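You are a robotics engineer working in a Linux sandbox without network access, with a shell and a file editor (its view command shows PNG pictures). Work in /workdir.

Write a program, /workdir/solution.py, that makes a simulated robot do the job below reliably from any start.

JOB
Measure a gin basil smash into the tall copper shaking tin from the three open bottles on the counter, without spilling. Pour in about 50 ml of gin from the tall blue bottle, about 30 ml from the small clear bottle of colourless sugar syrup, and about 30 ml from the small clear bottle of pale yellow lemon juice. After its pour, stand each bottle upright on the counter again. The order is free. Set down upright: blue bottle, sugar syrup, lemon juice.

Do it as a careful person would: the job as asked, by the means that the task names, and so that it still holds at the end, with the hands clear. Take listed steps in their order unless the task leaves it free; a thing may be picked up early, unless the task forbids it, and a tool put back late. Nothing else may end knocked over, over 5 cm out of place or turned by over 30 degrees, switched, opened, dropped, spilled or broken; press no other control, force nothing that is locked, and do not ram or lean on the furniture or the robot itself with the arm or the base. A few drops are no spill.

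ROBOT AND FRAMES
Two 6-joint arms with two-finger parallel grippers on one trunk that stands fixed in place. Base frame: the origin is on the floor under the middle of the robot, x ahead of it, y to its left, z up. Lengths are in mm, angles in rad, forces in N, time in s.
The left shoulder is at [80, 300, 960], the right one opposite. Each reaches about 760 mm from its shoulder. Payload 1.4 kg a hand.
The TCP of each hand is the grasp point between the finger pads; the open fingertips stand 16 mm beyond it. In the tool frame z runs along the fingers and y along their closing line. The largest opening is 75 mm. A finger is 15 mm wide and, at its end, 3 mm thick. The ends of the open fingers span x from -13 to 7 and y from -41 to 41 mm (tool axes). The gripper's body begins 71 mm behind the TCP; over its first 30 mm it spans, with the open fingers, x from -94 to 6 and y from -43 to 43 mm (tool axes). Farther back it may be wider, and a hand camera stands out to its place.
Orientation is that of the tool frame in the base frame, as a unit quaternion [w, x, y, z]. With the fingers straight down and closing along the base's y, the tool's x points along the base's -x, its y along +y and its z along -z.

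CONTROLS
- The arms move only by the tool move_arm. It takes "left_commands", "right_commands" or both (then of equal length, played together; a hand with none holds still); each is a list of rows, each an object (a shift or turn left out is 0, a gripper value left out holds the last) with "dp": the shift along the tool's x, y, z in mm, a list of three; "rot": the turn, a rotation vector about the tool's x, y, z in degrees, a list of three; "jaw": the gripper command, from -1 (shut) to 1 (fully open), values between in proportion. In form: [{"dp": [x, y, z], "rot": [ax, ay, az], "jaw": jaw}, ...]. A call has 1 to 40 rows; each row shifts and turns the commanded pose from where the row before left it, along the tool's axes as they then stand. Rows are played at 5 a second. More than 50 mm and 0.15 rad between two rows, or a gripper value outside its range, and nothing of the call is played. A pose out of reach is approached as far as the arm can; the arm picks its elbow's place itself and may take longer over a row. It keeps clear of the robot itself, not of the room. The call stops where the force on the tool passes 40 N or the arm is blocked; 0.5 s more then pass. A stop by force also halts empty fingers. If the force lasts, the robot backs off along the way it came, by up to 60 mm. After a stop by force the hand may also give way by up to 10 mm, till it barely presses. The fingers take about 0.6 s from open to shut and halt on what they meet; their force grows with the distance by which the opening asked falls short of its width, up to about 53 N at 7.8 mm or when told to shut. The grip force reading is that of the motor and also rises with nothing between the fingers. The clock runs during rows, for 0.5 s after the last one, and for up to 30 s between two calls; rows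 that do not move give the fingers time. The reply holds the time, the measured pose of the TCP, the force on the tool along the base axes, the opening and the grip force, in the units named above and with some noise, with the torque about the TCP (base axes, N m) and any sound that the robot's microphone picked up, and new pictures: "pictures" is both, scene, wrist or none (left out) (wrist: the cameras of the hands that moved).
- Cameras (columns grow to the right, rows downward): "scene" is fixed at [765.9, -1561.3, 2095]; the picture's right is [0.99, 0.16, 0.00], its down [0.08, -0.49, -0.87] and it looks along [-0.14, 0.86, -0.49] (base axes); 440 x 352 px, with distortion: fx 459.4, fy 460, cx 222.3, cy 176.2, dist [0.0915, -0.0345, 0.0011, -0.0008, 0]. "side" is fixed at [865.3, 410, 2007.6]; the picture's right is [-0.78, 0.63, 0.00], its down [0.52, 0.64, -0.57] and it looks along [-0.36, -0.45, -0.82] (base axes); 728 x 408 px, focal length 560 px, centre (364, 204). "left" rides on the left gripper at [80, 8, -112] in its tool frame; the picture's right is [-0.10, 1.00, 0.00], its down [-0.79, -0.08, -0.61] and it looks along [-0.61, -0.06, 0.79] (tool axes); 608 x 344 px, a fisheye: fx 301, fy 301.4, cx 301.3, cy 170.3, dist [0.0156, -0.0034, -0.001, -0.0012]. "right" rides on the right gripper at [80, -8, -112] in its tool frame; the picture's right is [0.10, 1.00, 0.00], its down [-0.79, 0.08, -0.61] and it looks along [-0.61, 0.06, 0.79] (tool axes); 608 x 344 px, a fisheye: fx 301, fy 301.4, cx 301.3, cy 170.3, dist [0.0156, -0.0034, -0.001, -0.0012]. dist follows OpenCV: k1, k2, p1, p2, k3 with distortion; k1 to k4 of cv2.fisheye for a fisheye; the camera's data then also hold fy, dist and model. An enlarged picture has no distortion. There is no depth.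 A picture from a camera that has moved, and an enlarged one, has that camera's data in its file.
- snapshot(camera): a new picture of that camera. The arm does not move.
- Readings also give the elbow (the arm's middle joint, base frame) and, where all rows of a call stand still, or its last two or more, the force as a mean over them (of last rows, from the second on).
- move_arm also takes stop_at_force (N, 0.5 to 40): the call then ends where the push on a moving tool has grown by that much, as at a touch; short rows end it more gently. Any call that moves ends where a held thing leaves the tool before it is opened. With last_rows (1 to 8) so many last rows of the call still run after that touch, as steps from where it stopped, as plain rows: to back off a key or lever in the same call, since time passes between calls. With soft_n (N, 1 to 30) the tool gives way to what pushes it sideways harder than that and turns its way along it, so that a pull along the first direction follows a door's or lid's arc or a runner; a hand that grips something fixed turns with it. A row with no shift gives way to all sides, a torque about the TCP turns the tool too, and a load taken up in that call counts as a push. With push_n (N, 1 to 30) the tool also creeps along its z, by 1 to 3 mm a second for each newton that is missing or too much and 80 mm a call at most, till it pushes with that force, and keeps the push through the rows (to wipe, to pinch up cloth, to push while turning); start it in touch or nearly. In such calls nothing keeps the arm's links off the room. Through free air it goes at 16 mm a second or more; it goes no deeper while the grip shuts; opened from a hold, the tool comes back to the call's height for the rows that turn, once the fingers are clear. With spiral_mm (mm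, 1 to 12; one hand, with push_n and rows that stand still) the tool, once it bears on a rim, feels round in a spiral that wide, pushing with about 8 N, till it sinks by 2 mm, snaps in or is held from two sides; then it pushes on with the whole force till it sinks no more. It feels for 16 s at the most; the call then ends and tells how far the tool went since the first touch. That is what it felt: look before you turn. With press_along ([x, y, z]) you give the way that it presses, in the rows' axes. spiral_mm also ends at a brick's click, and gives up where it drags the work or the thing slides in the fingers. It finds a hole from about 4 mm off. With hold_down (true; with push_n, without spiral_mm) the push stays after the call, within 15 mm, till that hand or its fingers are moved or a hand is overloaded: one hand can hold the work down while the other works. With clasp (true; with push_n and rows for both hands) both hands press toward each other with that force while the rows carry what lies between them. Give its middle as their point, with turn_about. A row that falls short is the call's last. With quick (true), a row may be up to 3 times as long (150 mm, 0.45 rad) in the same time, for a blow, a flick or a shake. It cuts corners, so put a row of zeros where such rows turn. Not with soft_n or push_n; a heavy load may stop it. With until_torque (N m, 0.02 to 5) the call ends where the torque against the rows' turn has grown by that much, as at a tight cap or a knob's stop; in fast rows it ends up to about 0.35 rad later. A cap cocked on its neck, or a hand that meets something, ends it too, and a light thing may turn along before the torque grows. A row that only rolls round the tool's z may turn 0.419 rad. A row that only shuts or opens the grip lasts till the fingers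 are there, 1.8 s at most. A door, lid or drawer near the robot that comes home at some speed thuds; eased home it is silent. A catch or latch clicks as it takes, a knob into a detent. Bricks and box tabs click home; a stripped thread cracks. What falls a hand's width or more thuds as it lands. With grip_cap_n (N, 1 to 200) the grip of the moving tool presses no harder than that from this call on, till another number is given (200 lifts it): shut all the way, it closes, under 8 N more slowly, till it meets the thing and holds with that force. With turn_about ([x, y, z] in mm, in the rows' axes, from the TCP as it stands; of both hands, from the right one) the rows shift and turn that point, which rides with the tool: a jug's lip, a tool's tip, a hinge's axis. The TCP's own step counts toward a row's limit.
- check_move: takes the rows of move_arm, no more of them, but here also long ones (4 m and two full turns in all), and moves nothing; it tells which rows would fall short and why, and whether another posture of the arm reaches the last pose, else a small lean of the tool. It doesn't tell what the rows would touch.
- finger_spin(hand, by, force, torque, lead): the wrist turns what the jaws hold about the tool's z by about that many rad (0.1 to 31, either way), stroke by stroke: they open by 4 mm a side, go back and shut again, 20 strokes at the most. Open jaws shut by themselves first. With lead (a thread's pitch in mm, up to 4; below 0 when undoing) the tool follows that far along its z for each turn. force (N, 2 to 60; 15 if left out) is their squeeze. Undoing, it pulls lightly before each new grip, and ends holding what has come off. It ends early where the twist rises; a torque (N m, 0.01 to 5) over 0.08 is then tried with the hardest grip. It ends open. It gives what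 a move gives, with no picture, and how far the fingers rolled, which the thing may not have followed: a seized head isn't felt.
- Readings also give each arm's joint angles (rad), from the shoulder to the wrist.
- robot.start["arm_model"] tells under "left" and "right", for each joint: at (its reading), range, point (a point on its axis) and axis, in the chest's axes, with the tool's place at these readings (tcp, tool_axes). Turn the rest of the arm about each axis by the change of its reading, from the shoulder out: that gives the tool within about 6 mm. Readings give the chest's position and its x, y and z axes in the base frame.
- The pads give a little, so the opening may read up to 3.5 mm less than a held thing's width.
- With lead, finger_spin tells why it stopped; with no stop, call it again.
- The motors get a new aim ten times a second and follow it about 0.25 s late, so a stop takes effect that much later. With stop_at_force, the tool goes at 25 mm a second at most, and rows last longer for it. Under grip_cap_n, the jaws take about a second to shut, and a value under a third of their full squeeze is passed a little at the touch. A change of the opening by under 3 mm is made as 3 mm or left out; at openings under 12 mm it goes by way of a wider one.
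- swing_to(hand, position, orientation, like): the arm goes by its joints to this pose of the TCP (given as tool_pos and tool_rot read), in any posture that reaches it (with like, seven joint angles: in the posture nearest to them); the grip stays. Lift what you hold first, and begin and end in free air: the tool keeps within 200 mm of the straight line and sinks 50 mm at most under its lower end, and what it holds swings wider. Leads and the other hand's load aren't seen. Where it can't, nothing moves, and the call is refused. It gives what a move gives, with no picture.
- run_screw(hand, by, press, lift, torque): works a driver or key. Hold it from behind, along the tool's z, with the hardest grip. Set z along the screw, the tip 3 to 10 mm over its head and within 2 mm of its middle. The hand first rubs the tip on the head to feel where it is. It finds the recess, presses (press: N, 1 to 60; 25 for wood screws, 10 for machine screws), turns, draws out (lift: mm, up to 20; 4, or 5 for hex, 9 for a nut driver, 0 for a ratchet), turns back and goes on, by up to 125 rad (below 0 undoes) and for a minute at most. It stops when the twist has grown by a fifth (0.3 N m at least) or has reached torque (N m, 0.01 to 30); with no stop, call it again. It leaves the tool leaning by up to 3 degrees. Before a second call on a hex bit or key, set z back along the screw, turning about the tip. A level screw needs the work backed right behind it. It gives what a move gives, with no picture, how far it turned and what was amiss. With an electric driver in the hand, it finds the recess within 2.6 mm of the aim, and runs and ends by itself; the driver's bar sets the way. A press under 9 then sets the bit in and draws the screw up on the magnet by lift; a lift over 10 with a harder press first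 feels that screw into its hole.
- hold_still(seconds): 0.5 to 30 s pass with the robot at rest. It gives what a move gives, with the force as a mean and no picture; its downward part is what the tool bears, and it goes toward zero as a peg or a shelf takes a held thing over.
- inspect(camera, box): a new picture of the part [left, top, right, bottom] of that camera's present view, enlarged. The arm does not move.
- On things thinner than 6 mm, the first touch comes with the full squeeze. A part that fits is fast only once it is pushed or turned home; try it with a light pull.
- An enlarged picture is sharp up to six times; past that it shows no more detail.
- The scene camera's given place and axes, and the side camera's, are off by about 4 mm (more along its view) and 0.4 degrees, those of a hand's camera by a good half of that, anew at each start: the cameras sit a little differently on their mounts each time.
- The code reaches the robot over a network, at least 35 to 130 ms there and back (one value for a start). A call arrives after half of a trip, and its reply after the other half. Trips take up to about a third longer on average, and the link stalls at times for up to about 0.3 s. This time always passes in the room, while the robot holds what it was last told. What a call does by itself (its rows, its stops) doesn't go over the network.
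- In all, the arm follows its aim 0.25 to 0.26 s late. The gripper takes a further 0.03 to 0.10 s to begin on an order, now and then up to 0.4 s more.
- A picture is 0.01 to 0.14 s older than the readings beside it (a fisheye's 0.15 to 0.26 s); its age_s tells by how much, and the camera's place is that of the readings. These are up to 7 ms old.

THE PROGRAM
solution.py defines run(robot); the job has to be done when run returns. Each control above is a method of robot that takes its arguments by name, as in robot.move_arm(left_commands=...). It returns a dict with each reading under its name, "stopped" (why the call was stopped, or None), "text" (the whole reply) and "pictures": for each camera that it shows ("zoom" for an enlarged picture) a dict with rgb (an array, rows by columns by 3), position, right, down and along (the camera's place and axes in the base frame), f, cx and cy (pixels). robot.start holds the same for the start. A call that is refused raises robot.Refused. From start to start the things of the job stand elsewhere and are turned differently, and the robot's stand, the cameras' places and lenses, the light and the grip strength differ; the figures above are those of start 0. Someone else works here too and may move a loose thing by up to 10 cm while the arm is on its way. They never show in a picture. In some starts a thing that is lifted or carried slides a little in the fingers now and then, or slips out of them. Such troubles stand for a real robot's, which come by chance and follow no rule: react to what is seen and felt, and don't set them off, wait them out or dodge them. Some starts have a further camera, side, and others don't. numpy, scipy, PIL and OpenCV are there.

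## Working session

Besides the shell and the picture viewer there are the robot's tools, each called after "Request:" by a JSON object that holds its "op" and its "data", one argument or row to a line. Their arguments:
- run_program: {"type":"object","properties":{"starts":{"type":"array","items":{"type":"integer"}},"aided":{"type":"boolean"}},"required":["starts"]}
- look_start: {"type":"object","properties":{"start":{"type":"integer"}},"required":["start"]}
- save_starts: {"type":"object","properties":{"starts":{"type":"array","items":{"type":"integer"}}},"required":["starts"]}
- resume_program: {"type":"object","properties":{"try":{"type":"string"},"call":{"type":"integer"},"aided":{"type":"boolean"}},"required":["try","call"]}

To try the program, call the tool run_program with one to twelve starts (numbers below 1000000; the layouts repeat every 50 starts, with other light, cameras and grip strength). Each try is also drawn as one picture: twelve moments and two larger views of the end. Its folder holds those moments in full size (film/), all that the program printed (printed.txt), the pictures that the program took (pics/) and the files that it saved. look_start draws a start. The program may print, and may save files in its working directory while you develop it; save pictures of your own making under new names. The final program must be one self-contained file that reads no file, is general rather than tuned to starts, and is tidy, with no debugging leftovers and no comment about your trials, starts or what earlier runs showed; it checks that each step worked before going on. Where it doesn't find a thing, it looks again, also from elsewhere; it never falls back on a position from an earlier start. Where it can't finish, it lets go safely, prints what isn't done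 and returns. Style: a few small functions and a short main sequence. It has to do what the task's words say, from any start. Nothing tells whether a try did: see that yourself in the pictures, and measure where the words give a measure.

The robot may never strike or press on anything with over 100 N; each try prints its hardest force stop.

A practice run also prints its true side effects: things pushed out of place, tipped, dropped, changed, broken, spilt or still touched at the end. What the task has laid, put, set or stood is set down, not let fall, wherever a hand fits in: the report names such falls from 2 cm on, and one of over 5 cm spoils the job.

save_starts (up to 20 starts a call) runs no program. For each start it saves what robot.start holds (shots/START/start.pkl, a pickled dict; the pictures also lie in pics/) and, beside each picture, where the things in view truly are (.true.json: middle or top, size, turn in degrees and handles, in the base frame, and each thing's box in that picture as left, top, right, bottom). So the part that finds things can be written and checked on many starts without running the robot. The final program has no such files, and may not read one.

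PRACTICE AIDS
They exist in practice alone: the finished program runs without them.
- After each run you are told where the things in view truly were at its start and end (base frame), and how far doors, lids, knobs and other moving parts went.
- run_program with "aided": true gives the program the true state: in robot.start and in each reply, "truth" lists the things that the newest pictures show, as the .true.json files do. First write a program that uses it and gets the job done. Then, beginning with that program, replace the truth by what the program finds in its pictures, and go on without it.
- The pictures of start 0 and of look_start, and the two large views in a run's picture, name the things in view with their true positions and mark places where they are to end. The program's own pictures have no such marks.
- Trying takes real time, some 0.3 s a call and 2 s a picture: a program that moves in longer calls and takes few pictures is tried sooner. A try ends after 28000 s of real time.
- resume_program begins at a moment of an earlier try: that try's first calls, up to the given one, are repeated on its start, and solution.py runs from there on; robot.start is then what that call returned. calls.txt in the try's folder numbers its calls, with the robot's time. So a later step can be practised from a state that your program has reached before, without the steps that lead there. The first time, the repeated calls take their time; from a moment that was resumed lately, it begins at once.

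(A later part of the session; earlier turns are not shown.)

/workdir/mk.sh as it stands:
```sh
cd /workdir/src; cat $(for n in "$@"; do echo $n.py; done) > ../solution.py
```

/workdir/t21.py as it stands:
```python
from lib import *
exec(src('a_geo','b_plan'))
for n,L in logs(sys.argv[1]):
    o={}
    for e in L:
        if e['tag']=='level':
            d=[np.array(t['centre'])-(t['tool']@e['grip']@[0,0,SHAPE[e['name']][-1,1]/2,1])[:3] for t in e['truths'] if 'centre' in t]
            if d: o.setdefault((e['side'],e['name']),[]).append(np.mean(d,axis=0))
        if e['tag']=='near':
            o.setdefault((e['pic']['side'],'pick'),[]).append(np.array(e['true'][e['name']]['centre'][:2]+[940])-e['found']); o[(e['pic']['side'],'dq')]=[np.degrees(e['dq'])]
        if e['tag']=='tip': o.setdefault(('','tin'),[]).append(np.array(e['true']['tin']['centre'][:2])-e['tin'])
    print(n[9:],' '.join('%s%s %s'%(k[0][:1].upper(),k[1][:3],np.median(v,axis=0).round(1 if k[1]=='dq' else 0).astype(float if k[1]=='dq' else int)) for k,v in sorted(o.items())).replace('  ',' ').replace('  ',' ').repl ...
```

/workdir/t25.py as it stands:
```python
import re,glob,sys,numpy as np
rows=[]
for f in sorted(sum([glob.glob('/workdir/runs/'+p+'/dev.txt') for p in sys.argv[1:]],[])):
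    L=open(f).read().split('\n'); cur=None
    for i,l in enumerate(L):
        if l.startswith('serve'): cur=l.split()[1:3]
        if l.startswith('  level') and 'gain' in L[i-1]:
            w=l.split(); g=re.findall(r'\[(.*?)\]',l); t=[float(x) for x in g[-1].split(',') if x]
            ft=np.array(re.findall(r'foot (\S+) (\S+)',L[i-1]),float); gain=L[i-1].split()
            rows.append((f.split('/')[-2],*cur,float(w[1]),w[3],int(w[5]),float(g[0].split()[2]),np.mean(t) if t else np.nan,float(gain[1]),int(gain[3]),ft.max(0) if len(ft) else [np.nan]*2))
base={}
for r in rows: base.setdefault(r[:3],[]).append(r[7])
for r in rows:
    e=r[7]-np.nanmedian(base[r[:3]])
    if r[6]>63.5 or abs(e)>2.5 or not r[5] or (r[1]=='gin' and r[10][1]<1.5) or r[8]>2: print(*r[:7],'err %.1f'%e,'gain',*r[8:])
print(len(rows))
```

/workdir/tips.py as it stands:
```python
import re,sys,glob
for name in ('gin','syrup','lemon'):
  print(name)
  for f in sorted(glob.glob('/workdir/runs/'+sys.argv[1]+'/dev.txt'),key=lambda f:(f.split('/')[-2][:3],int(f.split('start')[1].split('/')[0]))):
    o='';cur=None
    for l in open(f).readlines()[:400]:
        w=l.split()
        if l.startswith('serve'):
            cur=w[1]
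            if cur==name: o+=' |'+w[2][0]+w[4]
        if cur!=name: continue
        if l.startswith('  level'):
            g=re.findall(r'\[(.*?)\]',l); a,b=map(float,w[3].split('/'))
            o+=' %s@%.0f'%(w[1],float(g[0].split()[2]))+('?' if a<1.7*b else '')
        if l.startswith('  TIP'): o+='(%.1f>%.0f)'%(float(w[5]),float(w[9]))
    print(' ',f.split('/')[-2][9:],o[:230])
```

View /workdir/start0/pics/000_side.png

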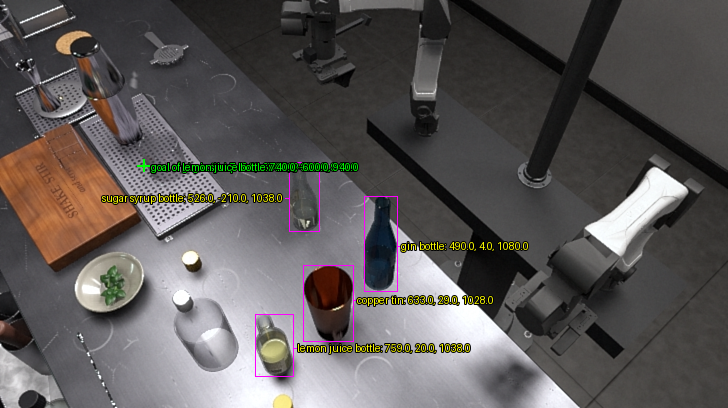

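Request:
{"op": "run_program", "data": {
  "starts": [37,38,39,24,36,51,52,53,54,55,56,57],
  "aided": true
}}

```text
start 37: the program ran to its end; ended at 773 s after 359 calls; force stops 0; side effects: none; picture: runs/047_start37/film.png
truly, at the start (base frame, mm): gin bottle middle [487.0, 46.0, 1080.0], turned 14.0 degrees; copper tin middle [663.0, -20.0, 1028.0], turned -21.0 degrees; sugar syrup bottle middle [577.0, -230.0, 1038.0], turned -113.0 degrees; lemon juice bottle middle [499.0, 145.0, 1038.0], turned -87.0 degrees; lemon juicer middle [740.0, 380.0, 973.0], turned -90.0 degrees
truly, at the end (base frame, mm): gin bottle middle [519.0, -16.0, 1080.0], turned -6.0 degrees; copper tin middle [663.0, -20.0, 1028.0], turned -21.0 degrees; mixing counter top [740.0, -500.0, 940.0], turned -90.0 degrees; sugar syrup bottle middle [570.0, -224.0, 1038.0], turned -163.0 degrees; lemon juice bottle middle [490.0, 153.0, 1038.0], turned 141.0 degrees; double rocks glass middle [700.0, -410.0, 1014.0], turned -90.0 degrees
gin: 50 of 50 ml poured 
syrup: 29 of 30 ml poured 
lemon: 32 of 30 ml poured

start 38: the program ran to its end; ended at 652 s after 290 calls; force stops 0; side effects: none; picture: runs/047_start38/film.png
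truly, at the start (base frame, mm): gin bottle middle [409.0, -74.0, 1080.0], turned -111.0 degrees; copper tin middle [655.0, -52.0, 1028.0], turned -72.0 degrees; sugar syrup bottle middle [502.0, -306.0, 1038.0], turned -76.0 degrees; lemon juice bottle middle [554.0, 130.0, 1038.0], turned -121.0 degrees; lemon juicer middle [740.0, 280.0, 973.0], turned -90.0 degrees
truly, at the end (base frame, mm): gin bottle middle [409.0, -77.0, 1080.0], turned -106.0 degrees; copper tin middle [655.0, -52.0, 1028.0], turned -72.0 degrees; mixing counter top [740.0, -600.0, 940.0], turned -90.0 degrees; sugar syrup bottle middle [518.0, -317.0, 1038.0], turned -136.0 degrees; lemon juice bottle middle [555.0, 134.0, 1038.0], turned -122.0 degrees
gin: 48 of 50 ml poured 
syrup: 29 of 30 ml poured 
lemon: 30 of 30 ml poured

start 39: the program ran to its end; ended at 495 s after 222 calls; force stops 0; side effects: none; picture: runs/047_start39/film.png
truly, at the start (base frame, mm): gin bottle middle [432.0, 64.0, 1080.0], turned -144.0 degrees; copper tin middle [677.0, 65.0, 1028.0], turned -67.0 degrees; mixing counter top [690.0, -450.0, 940.0], turned -90.0 degrees; sugar syrup bottle middle [529.0, -253.0, 1038.0], turned 25.0 degrees; lemon juice bottle middle [609.0, 317.0, 1038.0], turned 167.0 degrees; spring strainer middle [450.0, -802.0, 950.0], turned -90.0 degrees; lemon juicer middle [690.0, 430.0, 973.0], turned -90.0 degrees; double rocks glass middle [650.0, -360.0, 1014.0], turned -90.0 degrees; shaker tin middle [675.0, -525.0, 1050.0], turned -90.0 degrees
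truly, at the end (base frame, mm): gin bottle middle [430.0, 64.0, 1080.0], turned -143.0 degrees; copper tin middle [677.0, 65.0, 1028.0], turned -67.0 degrees; mixing counter top [690.0, -450.0, 940.0], turned -90.0 degrees; sugar syrup bottle middle [527.0, -252.0, 1038.0], turned 26.0 degrees; lemon juice bottle middle [606.0, 314.0, 1038.0], turned 165.0 degrees; double rocks glass middle [650.0, -360.0, 1014.0], turned -90.0 degrees; drip grate top [668.0, -435.0, 962.0], turned -90.0 degrees; shaker tin middle [675.0, -525.0, 1050.0], turned -90.0 degrees; small shaker tin middle [675.0, -525.0, 1183.0], turned -90.0 degrees; lemon juicer middle [690.0, 430.0, 973.0], turned -90.0 degrees
gin: 51 of 50 ml poured 
syrup: 29 of 30 ml poured 
lemon: 28 of 30 ml poured

start 24: the program ran to its end; ended at 1045 s after 476 calls; force stops 14, the hardest at 40 N; side effects: none; picture: runs/047_start24/film.png
truly, at the start (base frame, mm): gin bottle middle [483.0, 122.0, 1080.0], turned 143.0 degrees; copper tin middle [672.0, 4.0, 1028.0], turned 89.0 degrees; sugar syrup bottle middle [513.0, -137.0, 1038.0], turned 41.0 degrees; lemon juice bottle middle [553.0, 225.0, 1038.0], turned -116.0 degrees; spring strainer middle [500.0, -802.0, 950.0], turned -90.0 degrees; double rocks glass middle [700.0, -360.0, 1014.0], turned -90.0 degrees
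truly, at the end (base frame, mm): gin bottle middle [527.0, 62.0, 1080.0], turned 131.0 degrees; copper tin middle [674.0, 10.0, 1028.0], turned 96.0 degrees; sugar syrup bottle middle [486.0, -136.0, 1038.0], turned 48.0 degrees; lemon juice bottle middle [553.0, 225.0, 1038.0], turned -116.0 degrees; double rocks glass middle [700.0, -360.0, 1014.0], turned -90.0 degrees; drip grate top [718.0, -435.0, 962.0], turned -90.0 degrees
Trouble: stopped in row 11 (right hand): the arm was blocked; the commanded pose is now the measured one
Trouble: stopped (right hand): the force on the tool passed its limit at 40 N (the readings are from after the stop); the commanded pose is now the measured one
Trouble: stopped (right hand): the force on the tool passed its limit at 40 N (the readings are from after the stop); the commanded pose is now the measured one
Trouble: stopped (right hand): the force on the tool passed its limit at 40 N (the readings are from after the stop); the commanded pose is now the measured one
Trouble: stopped (right hand): the force on the tool passed its limit at 40 N (the readings are from after the stop); the commanded pose is now the measured one
Trouble: stopped (right hand): the force on the tool passed its limit at 40 N (the readings are from after the stop); the commanded pose is now the measured one
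Trouble: stopped (right hand): the force on the tool passed its limit at 40 N (the readings are from after the stop); the commanded pose is now the measured one
Trouble: stopped (right hand): the force on the tool passed its limit at 40 N (the readings are from after the stop); the commanded pose is now the measured one
gin: 52 of 50 ml poured 
syrup: 26 of 30 ml poured - not done
lemon: 0 of 30 ml poured - not done

start 36: the program ran to its end; ended at 873 s after 398 calls; force stops 0; side effects: none; picture: runs/047_start36/film.png
truly, at the start (base frame, mm): gin bottle middle [416.0, 80.0, 1080.0], turned -16.0 degrees; copper tin middle [655.0, 18.0, 1028.0], turned 130.0 degrees; mixing counter top [740.0, -500.0, 940.0], turned -90.0 degrees; sugar syrup bottle middle [625.0, -129.0, 1038.0], turned 180.0 degrees; lemon juice bottle middle [715.0, 162.0, 1038.0], turned -146.0 degrees; lemon juicer middle [740.0, 380.0, 973.0], turned -90.0 degrees
truly, at the end (base frame, mm): gin bottle middle [411.0, 82.0, 1080.0], turned -24.0 degrees; copper tin middle [655.0, 18.0, 1028.0], turned 130.0 degrees; mixing counter top [740.0, -500.0, 940.0], turned -90.0 degrees; sugar syrup bottle middle [618.0, -128.0, 1038.0], turned 176.0 degrees; lemon juice bottle middle [698.0, 161.0, 1038.0], turned -161.0 degrees; double rocks glass middle [700.0, -410.0, 1014.0], turned -90.0 degrees
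gin: 48 of 50 ml poured 
syrup: 28 of 30 ml poured 
lemon: 28 of 30 ml poured

start 51: the program ran to its end; ended at 511 s after 234 calls; force stops 0; side effects: none; picture: runs/047_start51/film.png
truly, at the start (base frame, mm): gin bottle middle [465.0, -115.0, 1080.0], turned 143.0 degrees; copper tin middle [594.0, -28.0, 1028.0], turned -2.0 degrees; mixing counter top [690.0, -500.0, 940.0], turned -90.0 degrees; sugar syrup bottle middle [526.0, -280.0, 1038.0], turned 173.0 degrees; lemon juice bottle middle [575.0, 296.0, 1038.0], turned 105.0 degrees; lemon juicer middle [690.0, 380.0, 973.0], turned -90.0 degrees; double rocks glass middle [650.0, -410.0, 1014.0], turned -90.0 degrees; spring strainer middle [450.0, -852.0, 950.0], turned -90.0 degrees
truly, at the end (base frame, mm): gin bottle middle [437.0, -88.0, 1080.0], turned 149.0 degrees; copper tin middle [594.0, -28.0, 1028.0], turned -2.0 degrees; mixing counter top [690.0, -500.0, 940.0], turned -90.0 degrees; sugar syrup bottle middle [523.0, -279.0, 1038.0], turned 172.0 degrees; lemon juice bottle middle [572.0, 294.0, 1038.0], turned 108.0 degrees; double rocks glass middle [650.0, -410.0, 1014.0], turned -90.0 degrees; lemon juicer middle [690.0, 380.0, 973.0], turned -90.0 degrees; drip grate top [668.0, -485.0, 962.0], turned -90.0 degrees
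truly, parts that move: top counter drawer slides from 0 (shut) to 400 (open) mm: 0 at the start, 0 to 0 on the way, 0 at the end
gin: 48 of 50 ml poured 
syrup: 30 of 30 ml poured 
lemon: 29 of 30 ml poured

start 52: the program ran to its end; ended at 478 s after 214 calls; force stops 0; side effects: none; picture: runs/047_start52/film.png
truly, at the start (base frame, mm): gin bottle middle [478.0, -34.0, 1080.0], turned 3.0 degrees; copper tin middle [686.0, 64.0, 1028.0], turned -178.0 degrees; mixing counter top [740.0, -500.0, 940.0], turned -90.0 degrees; sugar syrup bottle middle [510.0, -162.0, 1038.0], turned 52.0 degrees; lemon juice bottle middle [546.0, 211.0, 1038.0], turned 58.0 degrees; lemon juicer middle [740.0, 380.0, 973.0], turned -90.0 degrees
truly, at the end (base frame, mm): gin bottle middle [448.0, 67.0, 1080.0], turned 14.0 degrees; copper tin middle [686.0, 64.0, 1028.0], turned -178.0 degrees; mixing counter top [740.0, -500.0, 940.0], turned -90.0 degrees; sugar syrup bottle middle [506.0, -159.0, 1038.0], turned 53.0 degrees; lemon juice bottle middle [543.0, 211.0, 1038.0], turned 57.0 degrees; double rocks glass middle [700.0, -410.0, 1014.0], turned -90.0 degrees
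gin: 53 of 50 ml poured 
syrup: 29 of 30 ml poured 
lemon: 28 of 30 ml poured

start 53: the program ran to its end; ended at 628 s after 282 calls; force stops 0; side effects: none; picture: runs/047_start53/film.png
truly, at the start (base frame, mm): gin bottle middle [416.0, -59.0, 1080.0], turned 152.0 degrees; copper tin middle [579.0, 87.0, 1028.0], turned 3.0 degrees; mixing counter top [690.0, -500.0, 940.0], turned -90.0 degrees; sugar syrup bottle middle [590.0, -219.0, 1038.0], turned -103.0 degrees; lemon juice bottle middle [526.0, 282.0, 1038.0], turned -22.0 degrees; lemon juicer middle [690.0, 380.0, 973.0], turned -90.0 degrees; double rocks glass middle [650.0, -410.0, 1014.0], turned -90.0 degrees; spring strainer middle [450.0, -852.0, 950.0], turned -90.0 degrees; drip grate top [668.0, -485.0, 962.0], turned -90.0 degrees
truly, at the end (base frame, mm): gin bottle middle [445.0, -91.0, 1080.0], turned 140.0 degrees; copper tin middle [579.0, 87.0, 1028.0], turned 3.0 degrees; mixing counter top [690.0, -500.0, 940.0], turned -90.0 degrees; sugar syrup bottle middle [515.0, -238.0, 1038.0], turned -159.0 degrees; lemon juice bottle middle [527.0, 283.0, 1038.0], turned -22.0 degrees; double rocks glass middle [650.0, -410.0, 1014.0], turned -90.0 degrees; lemon juicer middle [690.0, 380.0, 973.0], turned -90.0 degrees; drip grate top [668.0, -485.0, 962.0], turned -90.0 degrees; shaker tin middle [675.0, -575.0, 1050.0], turned -90.0 degrees
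gin: 52 of 50 ml poured 
syrup: 28 of 30 ml poured 
lemon: 30 of 30 ml poured

start 54: the program ran to its end; ended at 722 s after 313 calls; force stops 0; side effects: none; picture: runs/047_start54/film.png
truly, at the start (base frame, mm): gin bottle middle [447.0, -38.0, 1080.0], turned -165.0 degrees; copper tin middle [592.0, 89.0, 1028.0], turned -60.0 degrees; mixing counter top [740.0, -450.0, 940.0], turned -90.0 degrees; sugar syrup bottle middle [679.0, -82.0, 1038.0], turned 139.0 degrees; lemon juice bottle middle [680.0, 205.0, 1038.0], turned -100.0 degrees; spring strainer middle [500.0, -802.0, 950.0], turned -90.0 degrees
truly, at the end (base frame, mm): gin bottle middle [435.0, -93.0, 1080.0], turned 135.0 degrees; copper tin middle [592.0, 89.0, 1028.0], turned -60.0 degrees; mixing counter top [740.0, -450.0, 940.0], turned -90.0 degrees; sugar syrup bottle middle [682.0, -82.0, 1038.0], turned 140.0 degrees; lemon juice bottle middle [515.0, 297.0, 1038.0], turned -141.0 degrees; double rocks glass middle [700.0, -360.0, 1014.0], turned -90.0 degrees
gin: 53 of 50 ml poured 
syrup: 29 of 30 ml poured 
lemon: 29 of 30 ml poured

start 55: the program ran to its end; ended at 509 s after 227 calls; force stops 0; side effects: none; picture: runs/047_start55/film.png
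truly, at the start (base frame, mm): gin bottle middle [477.0, 47.0, 1080.0], turned 168.0 degrees; copper tin middle [648.0, -35.0, 1028.0], turned -60.0 degrees; mixing counter top [740.0, -500.0, 940.0], turned -90.0 degrees; sugar syrup bottle middle [509.0, -143.0, 1038.0], turned -12.0 degrees; lemon juice bottle middle [639.0, 215.0, 1038.0], turned 144.0 degrees; lemon juicer middle [740.0, 380.0, 973.0], turned -90.0 degrees
truly, at the end (base frame, mm): gin bottle middle [442.0, -11.0, 1080.0], turned 154.0 degrees; copper tin middle [648.0, -35.0, 1028.0], turned -60.0 degrees; mixing counter top [740.0, -500.0, 940.0], turned -90.0 degrees; sugar syrup bottle middle [512.0, -150.0, 1038.0], turned -15.0 degrees; lemon juice bottle middle [637.0, 211.0, 1038.0], turned 145.0 degrees; double rocks glass middle [700.0, -410.0, 1014.0], turned -90.0 degrees
gin: 52 of 50 ml poured 
syrup: 30 of 30 ml poured 
lemon: 29 of 30 ml poured

start 56: the program ran to its end; ended at 550 s after 252 calls; force stops 0; side effects: none; picture: runs/047_start56/film.png
truly, at the start (base frame, mm): gin bottle middle [417.0, 98.0, 1080.0], turned -75.0 degrees; copper tin middle [716.0, -72.0, 1028.0], turned -73.0 degrees; sugar syrup bottle middle [532.0, -237.0, 1038.0], turned 38.0 degrees; lemon juice bottle middle [689.0, 102.0, 1038.0], turned -124.0 degrees; lemon juicer middle [740.0, 380.0, 973.0], turned -90.0 degrees
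truly, at the end (base frame, mm): gin bottle middle [416.0, 97.0, 1080.0], turned -73.0 degrees; copper tin middle [716.0, -72.0, 1028.0], turned -74.0 degrees; sugar syrup bottle middle [531.0, -234.0, 1038.0], turned 34.0 degrees; lemon juice bottle middle [522.0, -21.0, 1038.0], turned -96.0 degrees; double rocks glass middle [700.0, -410.0, 1014.0], turned -90.0 degrees
gin: 52 of 50 ml poured 
syrup: 29 of 30 ml poured 
lemon: 30 of 30 ml poured

start 57: the program ran to its end; ended at 585 s after 249 calls; force stops 0; side effects: none; picture: runs/047_start57/film.png
truly, at the start (base frame, mm): gin bottle middle [479.0, 122.0, 1080.0], turned -92.0 degrees; copper tin middle [608.0, 32.0, 1028.0], turned 84.0 degrees; sugar syrup bottle middle [514.0, -119.0, 1038.0], turned 84.0 degrees; lemon juice bottle middle [657.0, 150.0, 1038.0], turned -2.0 degrees; spring strainer middle [500.0, -802.0, 950.0], turned -90.0 degrees
truly, at the end (base frame, mm): gin bottle middle [445.0, 61.0, 1080.0], turned -93.0 degrees; copper tin middle [608.0, 32.0, 1028.0], turned 84.0 degrees; sugar syrup bottle middle [512.0, -119.0, 1038.0], turned 85.0 degrees; lemon juice bottle middle [653.0, 150.0, 1038.0], turned 9.0 degrees; double rocks glass middle [700.0, -360.0, 1014.0], turned -90.0 degrees
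truly, parts that move: top counter drawer slides from 0 (shut) to 400 (open) mm: 0 at the start, 0 to 0 on the way, 0 at the end
gin: 52 of 50 ml poured 
syrup: 29 of 30 ml poured 
lemon: 30 of 30 ml poured
```

```bash
cd /workdir; grep -v "^   sight\|^   tin\|aligned\|find\|gain" runs/047_start24/dev.txt | cut -c1-170 | head -80
```

```text
  errors {'gin': array([ 3.1, -4.1]), 'syrup': array([ 1.2, -6.2]), 'lemon': array([ 2.2, -2. ]), 'tin': array([ 4., -6.])} [-0.2  1.4 -1.4  1.7 -0.1  3.   0.2  5.1 -4.2 
serve gin right 18 57 t 26.3 yaw 0.78
  look gin right [ 1.3 31. ] err [ 4.4 26.9] [-0.6  5.3 -3.1  6.7 -0.9 -0.5]
  look gin right [-7.6 -1.9] err [-8.3 21. ] [-0.9  5.3 -3.5  7.  -0.8 -0.6]
  gap 63.6
  lifted gin True [-6.1  1.4 59.1] 63.6 [  2.5   1.5 -14. ] [979.0, 1262.0]
  lip [-12.7   9.7 220. ] -90.0 tin err [ 5. -9.]
   note 84.9 stopped in row 11 (right hand): the arm was blocked; the commanded pose is now the measured one
Trouble: stopped in row 11 (right hand): the arm was blocked; the commanded pose is now the measured one
 cpu 40.919131663
 put gin [-29.7  -5. ] yaw 0.85
  look gin right [11.4  5.6] err [-11.6  16.6] [-0.9  4.8 -2.3  6.4 -1.1 -0.5]
  errors {'gin': array([-1.2, -0.9]), 'syrup': array([-2.3, -2. ]), 'lemon': array([-0. , -1.4]), 'tin': array([ 1.6, -5.2])} [ 0.1  1.5 -1.5  2.1 -0.2  3.  -0.9  4.4 -1.
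serve gin left 18 57 t 115.0 yaw -0.39
  look gin left [ 0.8 -0.4] err [-0.5 -1.3] [ 0.3  1.3 -1.1  1.8  0.   3.3]
  look gin left [0.4 0.2] err [-0.1 -1.1] [ 0.3  1.3 -1.1  1.8  0.   3.3]
  gap 60.0
  lifted gin True [-0.2  1.7 58.8] 60.0 [ 2.1 -0.2 -3.6] [991.0, 1274.0]
  lip [-15.1  -5.2 220. ] 90.0 tin err [ 1.2 -5.2]
  level 84.6 score 3.75/0.86 seen 1 [ 0.7  1.1 58.7] [-0.3  1.1  0. ] [4.6, 2.7]
  level 75.8 score 2.79/0.82 seen 1 [ 0.5  1.3 58.6] [-0.4  1.5 -0. ] [4.8, 3.1]
  TIP gin vol 210.1 over -0.57 offset -1.60 got 24.4
  level 72.4 score 2.70/0.87 seen 1 [ 0.3  1.4 58.6] [-0.4  1.8 -0. ] [4.7, 3.5]
  TIP gin vol 185.7 over -1.02 offset -2.11 got 9.4
  level 69.4 score 2.68/0.93 seen 1 [ 0.   1.3 58.5] [-0.3  1.7 -0. ] [4.8, 2.7]
  TIP gin vol 176.2 over -1.10 offset -1.95 got 8.3
  level 66.0 score 1.92/0.76 seen 1 [-0.2  1.3 58.5] [-0.4  1.5 -0. ] [4.7, 2.7]
  TIP gin vol 167.9 over -1.32 offset -1.91 got 9.4
 put gin [ 57.1 -64.9] yaw -0.46
  look gin left [ 1.9 -4.8] err [ 4.9 -1.8] [ 0.4  1.2 -0.9  1.8  0.1  3.4]
serve syrup right 19 56 t 126.3 yaw 0.34
  look syrup right [-18.7   3.5] err [-21.1   1.8] [-1.1  3.7 -0.5  5.9 -1.7 -0.7]
  look syrup right [-1.7  0.9] err [-22.8   2.7] [-1.2  3.6 -0.3  5.8 -1.8 -0.8]
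  gap 53.7
  lifted syrup True [ 3.1  0.7 56.6] 53.7 [ 0.7 -0.2 -6.4] [990.0, 1188.0]
  lip [  4.7 -15.3 257. ] 90.0 tin err [ 0.1 -5.3]
  level 49.8 score 4.07/1.48 seen 1 [ 3.6  1.  57. ] [-0.2 -0.4 -0. ] [7.6, 4.4]
   note 336.0 stopped in row 27 (right hand): the force on the tool passed its limit at 40 N (the readings are from after the stop); the commanded pose is now the measure
   note 337.6 stopped (right hand): the force on the tool passed its limit at 40 N (the readings are from after the stop); the commanded pose is now the measured one
Trouble: stopped (right hand): the force on the tool passed its limit at 40 N (the readings are from after the stop); the commanded pose is now the measured one
 cpu 118.968103737
 put syrup [0. 0.] yaw 0.37
  look syrup right [-3.7 -2.7] err [-23.6  -0. ] [-1.2  3.3  0.4  5.4 -1.9 -0.8]
  errors {'gin': array([-0.1, -2.4]), 'syrup': array([-3.4, -3.5]), 'lemon': array([ 2. , -2.4]), 'tin': array([ 2.5, -5.6])} [ 0.4  1.2 -1.   1.9  0.1  3.5 -1.2  3.2  0.
serve syrup right 19 56 t 379.4 yaw 0.34
  look syrup right [-21.   4.] err [-24.4   0.5] [-1.3  3.1  0.6  5.4 -2.2 -0.9]
  look syrup right [-1.5  0.5] err [-25.9   1. ] [-1.3  3.1  0.6  5.4 -2.2 -0.9]
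  gap 53.6
  lifted syrup True [ 0.2  0.4 58. ] 53.6 [ 0.8 -0.5 -6.1] [991.0, 1189.0]
  lip [  4.6 -15.3 257. ] 90.0 tin err [ 2.4 -5.8]
  level 44.2 score 6.49/1.47 seen 1 [ 3.4  1.1 57.3] [-0.1 -0.5 -0. ] [6.5, 2.7]
  TIP syrup vol 90.5 over 4.72 offset 2.30 got 12.4
   note 447.7 stopped in row 26 (right hand): the force on the tool passed its limit at 40 N (the readings are from after the stop); the commanded pose is now the measure
   note 449.3 stopped (right hand): the force on the tool passed its limit at 40 N (the readings are from after the stop); the commanded pose is now the measured one
Trouble: stopped (right hand): the force on the tool passed its limit at 40 N (the readings are from after the stop); the commanded pose is now the measured one
 cpu 158.488618598
 put syrup [0. 0.] yaw 0.37
  look syrup right [-3.2 -3.3] err [-26.1  -0.4] [-1.3  3.   0.9  5.2 -2.2 -0.9]
  errors {'gin': array([ 0.6, -3.8]), 'syrup': array([-3. , -2.9]), 'lemon': array([ 2.5, -1. ]), 'tin': array([-0.5, -5.6])} [ 0.3  1.2 -1.1  2.   0.   3.4 -1.3  2.9  0.
serve syrup right 19 56 t 490.6 yaw 0.34
  look syrup right [-22.1   4.1] err [-25.1   1.2] [-1.4  2.9  1.   5.3 -2.3 -1. ]
  look syrup right [-1.9 -0.1] err [-27.    1.1] [-1.4  2.9  0.9  5.4 -2.3 -1. ]
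  gap 53.6
  lifted syrup True [ 1.4  0.4 60.2] 53.6 [ 1.3  0.7 -3.9] [992.0, 1190.0]
  lip [  4.7 -15.3 257. ] 90.0 tin err [-0.5 -5.8]
  level 42.6 score 5.74/1.73 seen 1 [ 4.6  1.5 59.7] [-0.2  0.1 -0. ] [5.7, 2.5]
  TIP syrup vol 78.1 over 3.89 offset 2.19 got 3.5
   note 561.3 stopped in row 27 (right hand): the force on the tool passed its limit at 40 N (the readings are from after the stop); the commanded pose is now the measure
   note 563.1 stopped (right hand): the force on the tool passed its limit at 40 N (the readings are from after the stop); the commanded pose is now the measured one
Trouble: stopped (right hand): the force on the tool passed its limit at 40 N (the readings are from after the stop); the commanded pose is now the measured one
 cpu 202.266638584
 put syrup [0. 0.] yaw 0.37
  look syrup right [-3.8  1.6] err [-25.8  -0.3] [-1.4  2.9  1.1  5.3 -2.4 -1. ]
  errors {'gin': array([-2.1,  0.1]), 'syrup': array([-2.8,  0.3]), 'lemon': array([-0., -0.]), 'tin': array([-2.5, -3. ])} [ 0.3  1.3 -1.3  2.1 -0.   3.5 -1.4  2.8  1.1 
serve syrup right 19 56 t 605.7 yaw 0.36
  look syrup right [-22.3   0.9] err [-25.1   1.1] [-1.4  2.8  1.1  5.4 -2.3 -1. ]
  look syrup right [-2.2 -0.6] err [-27.3   0.5] [-1.4  2.8  1.   5.4 -2.3 -1. ]
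  gap 53.4
  lifted syrup True [ 0.8  0.2 59.3] 53.4 [ 1.4  0.3 -4.3] [992.0, 1190.0]
  lip [  4.8 -15.3 257. ] 90.0 tin err [-2.4 -3.1]
```

```bash
cd /workdir; python3 t21.py '047*'; python3 tips.py '047*'; python3 t25.py '047*'; grep -h "lifted.*False\|down " runs/047*/dev.txt; grep "note\|DOUBT\|LONG" runs/047*/dev.txt | grep -v start24| cut -c1-150
```

```text
24 tin [-1 5] Ldq [0.3 1.3 -1.1 1.8 0. 3.3] Lgin [0 -2 -4] Lpic [0 1 0] Rdq [-1.4 2.5 1.3 5.5 -2.4 -1. ] Rpic [27 -1 0] Rsyr [18 4 -1]
36 tin [-1 -3] Ldq [0.6 0.1 0.1 -0.1 0.3 5. ] Lgin [-8 -5 -4] Llem [-6 -3 -2] Lpic [-5 -3 0] Rdq [-0.8 -0.2 0.1 0.4 -0.5 5.3] Rgin [-3 -2 -2] Rpic [-4 -6 0] Rsyr [-3 -2 -1]
37 tin [0 -2] Ldq [0.7 -0.2 -0.3 -0.6 1.5 0.8] Lgin [-11 -8 -3] Llem [-5 -4 -1] Lpic [-4 -4 0] Rdq [0.9 0.5 -0.6 1.1 2.5 -0.5] Rpic [-1 -3 0] Rsyr [0 -3 -2]
38 tin [-11 1] Ldq [0.5 0.4 -0.4 -0.5 -0.6 -0.3] Lgin [-14 -5 -5] Lpic [-11 3 0] Rdq [0.1 -0.1 0.2 -1.8 0.7 -0.1] Rlem [-17 3 -1] Rpic [-11 2 0] Rsyr [-10 -1 -2]
39 tin [0 -1] Ldq [0. -0.9 0.7 -1.5 -0.6 -1.7] Lgin [-7 -4 -3] Llem [-2 -2 -1] Lpic [-5 0 0] Rdq [0.5 -0.2 -0.5 -0.1 0.5 -2.7] Rpic [-8 -3 0] Rsyr [-7 1 -2]
51 tin [-12 1] Ldq [1.6 1.8 -1.4 2.2 1.6 -1.5] Lgin [-6 5 -7] Llem [-10 0 -4] Lpic [-7 -3 0] Rdq [-0.7 -1.1 0.8 -2. -1.2 0.6] Rpic [-10 0 0] Rsyr [-9 -1 -3]
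52 tin [8 2] Ldq [-1.2 -0.7 0.3 -0.7 -2.1 2. ] Lgin [1 -4 -2] Llem [-3 3 -1] Lpic [0 3 0] Rdq [0. 1.3 -0.9 2.5 -1. -2.6] Rpic [2 -2 0] Rsyr [1 0 -2]
53 tin [4 0] Ldq [0.7 1.7 -0.7 2.8 1.4 -1.2] Llem [1 -2 -2] Lpic [0 0 0] Rdq [0.5 -1.1 0.6 -0.8 1.2 -1.9] Rgin [-7 7 -6] Rpic [-3 -2 0] Rsyr [-6 7 -4]
54 tin [-3 -1] Ldq [0.4 -1.5 0.4 -3.2 1.3 2. ] Lgin [-10 -11 2] Llem [-7 -1 3] Lpic [-9 -1 0] Rdq [-0.1 0.4 0.1 0.7 0.6 -0.9] Rgin [-7 -2 -8] Rpic [-3 -5 0] Rsyr [-7 -1 -5]
55 tin [-1 -1] Ldq [0.6 0.8 -0.9 1. 1. 3.3] Llem [-3 -4 -4] Lpic [-5 -1 0] Rdq [-0.1 -2. 1.3 -2.8 -1. -2.6] Rgin [-10 9 0] Rpic [-7 1 0] Rsyr [-4 -1 0]
56 tin [0 -4] Ldq [1.5 0.8 -0.3 1.7 0.6 -0.6] Lgin [-2 -4 -3] Lpic [4 -5 0] Rdq [0.3 2.3 -1.5 3.2 1.4 0.6] Rlem [5 -4 -1] Rpic [4 -2 0] Rsyr [-1 -6 1]
57 tin [0 3] Ldq [0.7 -0.8 0.7 -1.8 1.6 -0.1] Llem [-7 -1 -1] Lpic [-5 0 0] Rdq [-0.5 0.9 -0.6 1.5 0.1 0.8] Rgin [-2 -4 -6] Rpic [-2 -3 0] Rsyr [-1 1 -2]
gin
  24  |r57 |l57 84.6@59 75.8@59(-0.6>24) 72.4@59(-1.0>9) 69.4@58(-1.1>8) 66.0@58(-1.3>9)
  36  |r57 82.4@59 82.6@59(-0.6>-1) 82.8@61(0.7>-1) 78.8@64(1.7>11) 74.8@67(2.0>11) |l57 72.4@56 |l57 73.0@58 73.0@57(-1.1>0) 73.2@57(-0.3>-1) 72.4@58(0.3>2) 71.2@63(0.8>3) 68.4@63(1.1>8) 66.8@63(1.0>4) 65.6@68(0.9>3) |r57 |r57 65.2@54
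  37  |l57 81.0@56 81.4@56(-0.6>-1) 79.8@57(0.7>4) 74.2@57(1.4>16) 68.6@57(1.3>16) 66.0@57(1.0>7) 66.2@58(0.8>-1) 62.8@62(1.2>9)
  38  |l57 71.2@56 71.8@56(-0.5>-2) 71.6@56(0.8>1) 66.8@57(1.8>13) 63.0@56(2.0>10) 59.0@57(2.1>11) 57.8@56(1.9>3) 54.8@57(2.1>8) 53.8@57(1.8>3)
  39  |l57 94.4@56 95.2@56(-0.6>-2) 94.8@56? 94.6@56(0.7>2) 90.6@56(1.5>11) 85.2@57(1.8>15) 80.8@56(1.6>12) 77.6@56(1.4>9) 76.0@56(0.9>4)
  51  |l57 74.8@59 74.6@59(-0.5>1) 71.4@59(0.7>9) 66.8@59(1.0>13) 62.4@60(1.1>12) 61.0@60(0.8>4) 57.4@59(0.9>10)
  52  |l57 94.6@56 92.8@56(-0.6>5) 88.2@56(0.2>13) 81.0@56(0.2>20) 78.8@56(-0.4>6) 75.6@55(-0.5>9)
  53  |r57 72.4@56 72.4@56(-0.5>0) 72.8@56(0.7>-1) 68.6@56(1.8>12) 65.4@56(2.1>9) 62.6@57(2.3>8) 57.0@57(2.4>16) 53.8@56(1.8>9)
  54  |l57 111.4@54? 109.0@54? |r57 96.2@56 97.8@56(-0.6>-4) 98.0@56(0.7>-1) 96.6@56(1.8>4) 90.2@56(2.5>18) 83.2@56(2.4>19) 80.2@56(1.9>8) 77.0@56(1.6>9)
  55  |r57 82.0@52 82.6@52(-0.6>-2) 82.4@52(0.7>1) 79.0@52(1.7>9) 71.4@52(2.1>21) 67.0@52(1.6>12) 63.2@52(1.2>10)
  56  |l57 77.4@58 76.4@57(-0.5>3) 70.8@57(0.4>16) 69.4@57(0.4>4) 61.8@57(0.8>21) 58.6@57(-0.1>9)
  57  |r57 72.0@57 72.8@57(-0.5>-2) 69.6@57(0.8>9) 65.4@57(1.2>12) 60.0@57(1.3>15) 57.2@57(1.0>8) 55.8@57(0.8>4) 53.2@57(0.8>7)
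syrup
  24  |r56 49.8@57 |r56 44.2@57(4.7>12) |r56 42.6@60(3.9>4) |r56 39.8@59(4.0>6) |r56 38.4@60(3.2>3) |r56 38.0@60(2.7>1) |r56 38.0@61(2.7>0)
  36  |r56 55.8@56? 56.0@62 50.4@62(4.6>12) 46.8@62(4.3>8) 43.2@64(4.0>8)
  37  |r56 58.4@56? 58.4@56? |r56 58.0@57 52.2@57(4.6>13) 48.0@57(4.2>9) 46.4@57(3.6>4) 45.0@57(3.5>3)
  38  |r56 51.4@55? 51.2@54? |r56 50.2@56 43.2@56(4.7>15) 39.8@56(3.9>8) 38.0@55? 38.2@56(3.3>4) 37.2@56(3.1>2)
  39  |r56 58.4@57 48.8@57(4.6>21) 45.2@56(2.7>8)
  51  |r56 62.8@55 57.4@55(4.5>12) 53.2@55(4.3>9) 50.2@55(3.8>7) 49.2@55(3.0>2)
  52  |r56 51.6@59 43.6@59(4.7>18) 41.2@59(3.4>5) 38.6@58(3.2>6)
  53  |r56 56.8@53 51.2@53(4.6>12) 47.0@53? 47.2@53? |r56 47.2@56(4.3>9) 46.6@56(3.2>1) 45.2@56(3.9>3) 44.0@56(3.8>3)
  54  |r56 55.8@56 50.6@56(4.6>12) 45.8@56(4.5>11) 43.6@56(3.7>5) 42.8@56(3.3>2)
  55  |r56 63.6@56 58.2@56(4.5>12) 52.6@56(4.3>12) 51.2@56(3.1>3) 50.2@56(3.0>2)
  56  |r56 59.6@64 57.2@64(4.6>5) 52.0@64(5.4>12) 49.0@64(4.9>7) 47.4@64(4.5>4) 46.4@64(4.2>2)
  57  |r56 55.0@58 49.8@57(4.6>12) 45.4@57(4.5>10) 43.0@57(3.9>5) 41.8@57(3.4>3)
lemon
  24 
  36  |l56 |l56 50.4@57 45.6@57(4.2>11) 40.6@58(4.2>11) 40.4@58(3.4>0) 37.6@58(4.2>6)
  37  |l56 61.4@56? 61.0@55? |l56 61.6@57? 59.8@57? |l56 61.4@54 54.6@54(4.0>15) 51.2@55(3.2>8) 49.2@55(2.8>4) 48.8@55(2.5>1) 46.8@54(2.6>4)
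  38  |r56 60.2@49 55.2@49(4.0>11) 49.8@49(4.0>12) 47.6@49(3.0>5) 46.8@49(2.5>2)
  39  |l56 57.8@54 52.8@54(4.0>11) 46.8@54(4.0>13) 45.0@54(2.7>4)
  51  |l56 51.6@59 47.2@59(4.1>10) 42.4@59(4.3>11) 39.2@59(3.7>7) 38.6@59(2.8>1)
  52  |l56 65.4@56 61.8@57(4.0>8) 57.8@56?(4.4>9) 54.8@56(4.1>7) 52.6@56(3.7>5)
  53  |l56 58.6@59 52.6@59(4.0>13) 48.2@59(3.6>10) 46.4@59(2.9>4) 45.0@59(2.6>3)
  54  |l56 58.6@51? 77.6@52? |l56 56.2@56 49.6@56(4.1>15) 46.8@56(3.4>6) 44.2@56(3.2>6) 43.2@56(2.7>2)
  55  |l56 58.2@57 51.6@57(4.0>15) 47.4@57(3.4>9) 45.6@56(2.6>4) 45.0@56(2.2>1)
  56  |l56 |r56 50.8@62 44.0@62(4.2>15) 40.4@61(3.4>8) 39.4@61(2.9>2) 37.4@62(3.0>4)
  57  |l56 50.2@53 46.2@53(4.2>9) 42.0@53(4.5>9) 39.6@53(4.1>5) 38.0@53(3.9>4) 36.4@53(3.6>4)
047_start36 gin right 78.8 4.55/0.65 1 64.5 err -0.1 gain 0.0 0 [0.27 6.1 ]
047_start36 gin right 74.8 4.11/0.63 1 67.4 err -0.5 gain 0.0 0 [0.32 5.8 ]
047_start36 gin left 65.6 5.14/1.00 1 68.3 err -0.6 gain 0.3 14 [0.48 4.7 ]
047_start36 syrup right 43.2 4.05/1.37 1 63.6 err 0.0 gain 0.9 6 [0.05 7.  ]
047_start38 gin left 71.2 3.63/0.86 1 56.0 err 0.1 gain 4.2 30 [0.34 3.6 ]
047_start56 syrup right 57.2 6.45/1.49 1 64.3 err -0.1 gain 0.0 0 [0.01 4.6 ]
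047_start56 syrup right 52.0 5.90/1.51 1 64.1 err 0.1 gain 0.0 0 [0.01 4.4 ]
047_start56 syrup right 49.0 6.21/1.63 1 63.9 err 0.3 gain 0.0 0 [0.01 4.8 ]
047_start56 syrup right 47.4 7.87/1.17 1 64.1 err -0.1 gain 0.0 0 [0.02 4.8 ]
047_start56 syrup right 46.4 6.10/1.27 1 63.6 err -0.3 gain 0.0 0 [0.01 5.2 ]
228
  lifted gin False [ -0.1  -1.2 148.8] 57.6 [ 8.4  8.5 44.4] [940.0, 1221.0]
   down 146.36889566365107 160.25457455354012 57.6
   down 131.36889566365107 159.54226064015984 57.4
  lifted lemon False [  1.   -0.  144.6] 27.7 [ 6.5 -1.3 31.5] [940.0, 1137.0]
   down 132.46619846634235 147.0560322988306 27.5
   down 117.46619846634212 146.85363010065134 27.5
runs/047_start36/dev.txt:  DOUBT gin 182.89705261113153 176.24625069799947
```

```bash
cd /workdir; ls; wc -l src/*; cat dev.sh; ls runs | tail -5
```

```text
__pycache__
cal.pkl
dev.py
dev.sh
ev.pkl
fake.py
grid.py
lay.py
lib.py
mk.sh
mont.py
pics
reg.pkl
runs
shots
show.py
sol_dev.py
solution.py
src
src_v1
src_v2
start0
t1.py
t10.py
t11.py
t12.py
t13.pkl
t13.py
t14.py
t15.pkl
t15.py
t16.py
t17.pkl
t17.py
t18.py
t19.py
t19.txt
t2.py
t20.py
t21.py
t22.py
t23.pkl
t23.py
t24.py
t25.py
t26.pkl
t26.py
t27.py
t28.py
t29.py
t3.py
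t4.py
t5.py
t6.py
t7.py
t8.py
t9.py
t_plan.py
tab.py
tips.py
tt.py
v
  144 src/a_geo.py
  144 src/b_plan.py
   38 src/d_cam.py
  104 src/e_fit.py
   53 src/f_belief.py
  106 src/f_find.py
  120 src/g_hand.py
   75 src/g_level.py
  227 src/h_steps.py
   33 src/x_cal.py
   18 src/x_collect.py
   28 src/x_dev.py
   23 src/x_dev0.py
   24 src/x_main.py
   74 src/x_pour.py
   49 src/x_probe.py
   21 src/x_t.py
 1281 total
cd /workdir; sh mk.sh a_geo b_plan d_cam e_fit f_belief f_find g_hand g_level h_steps x_dev
047_start53
047_start54
047_start55
047_start56
047_start57
```

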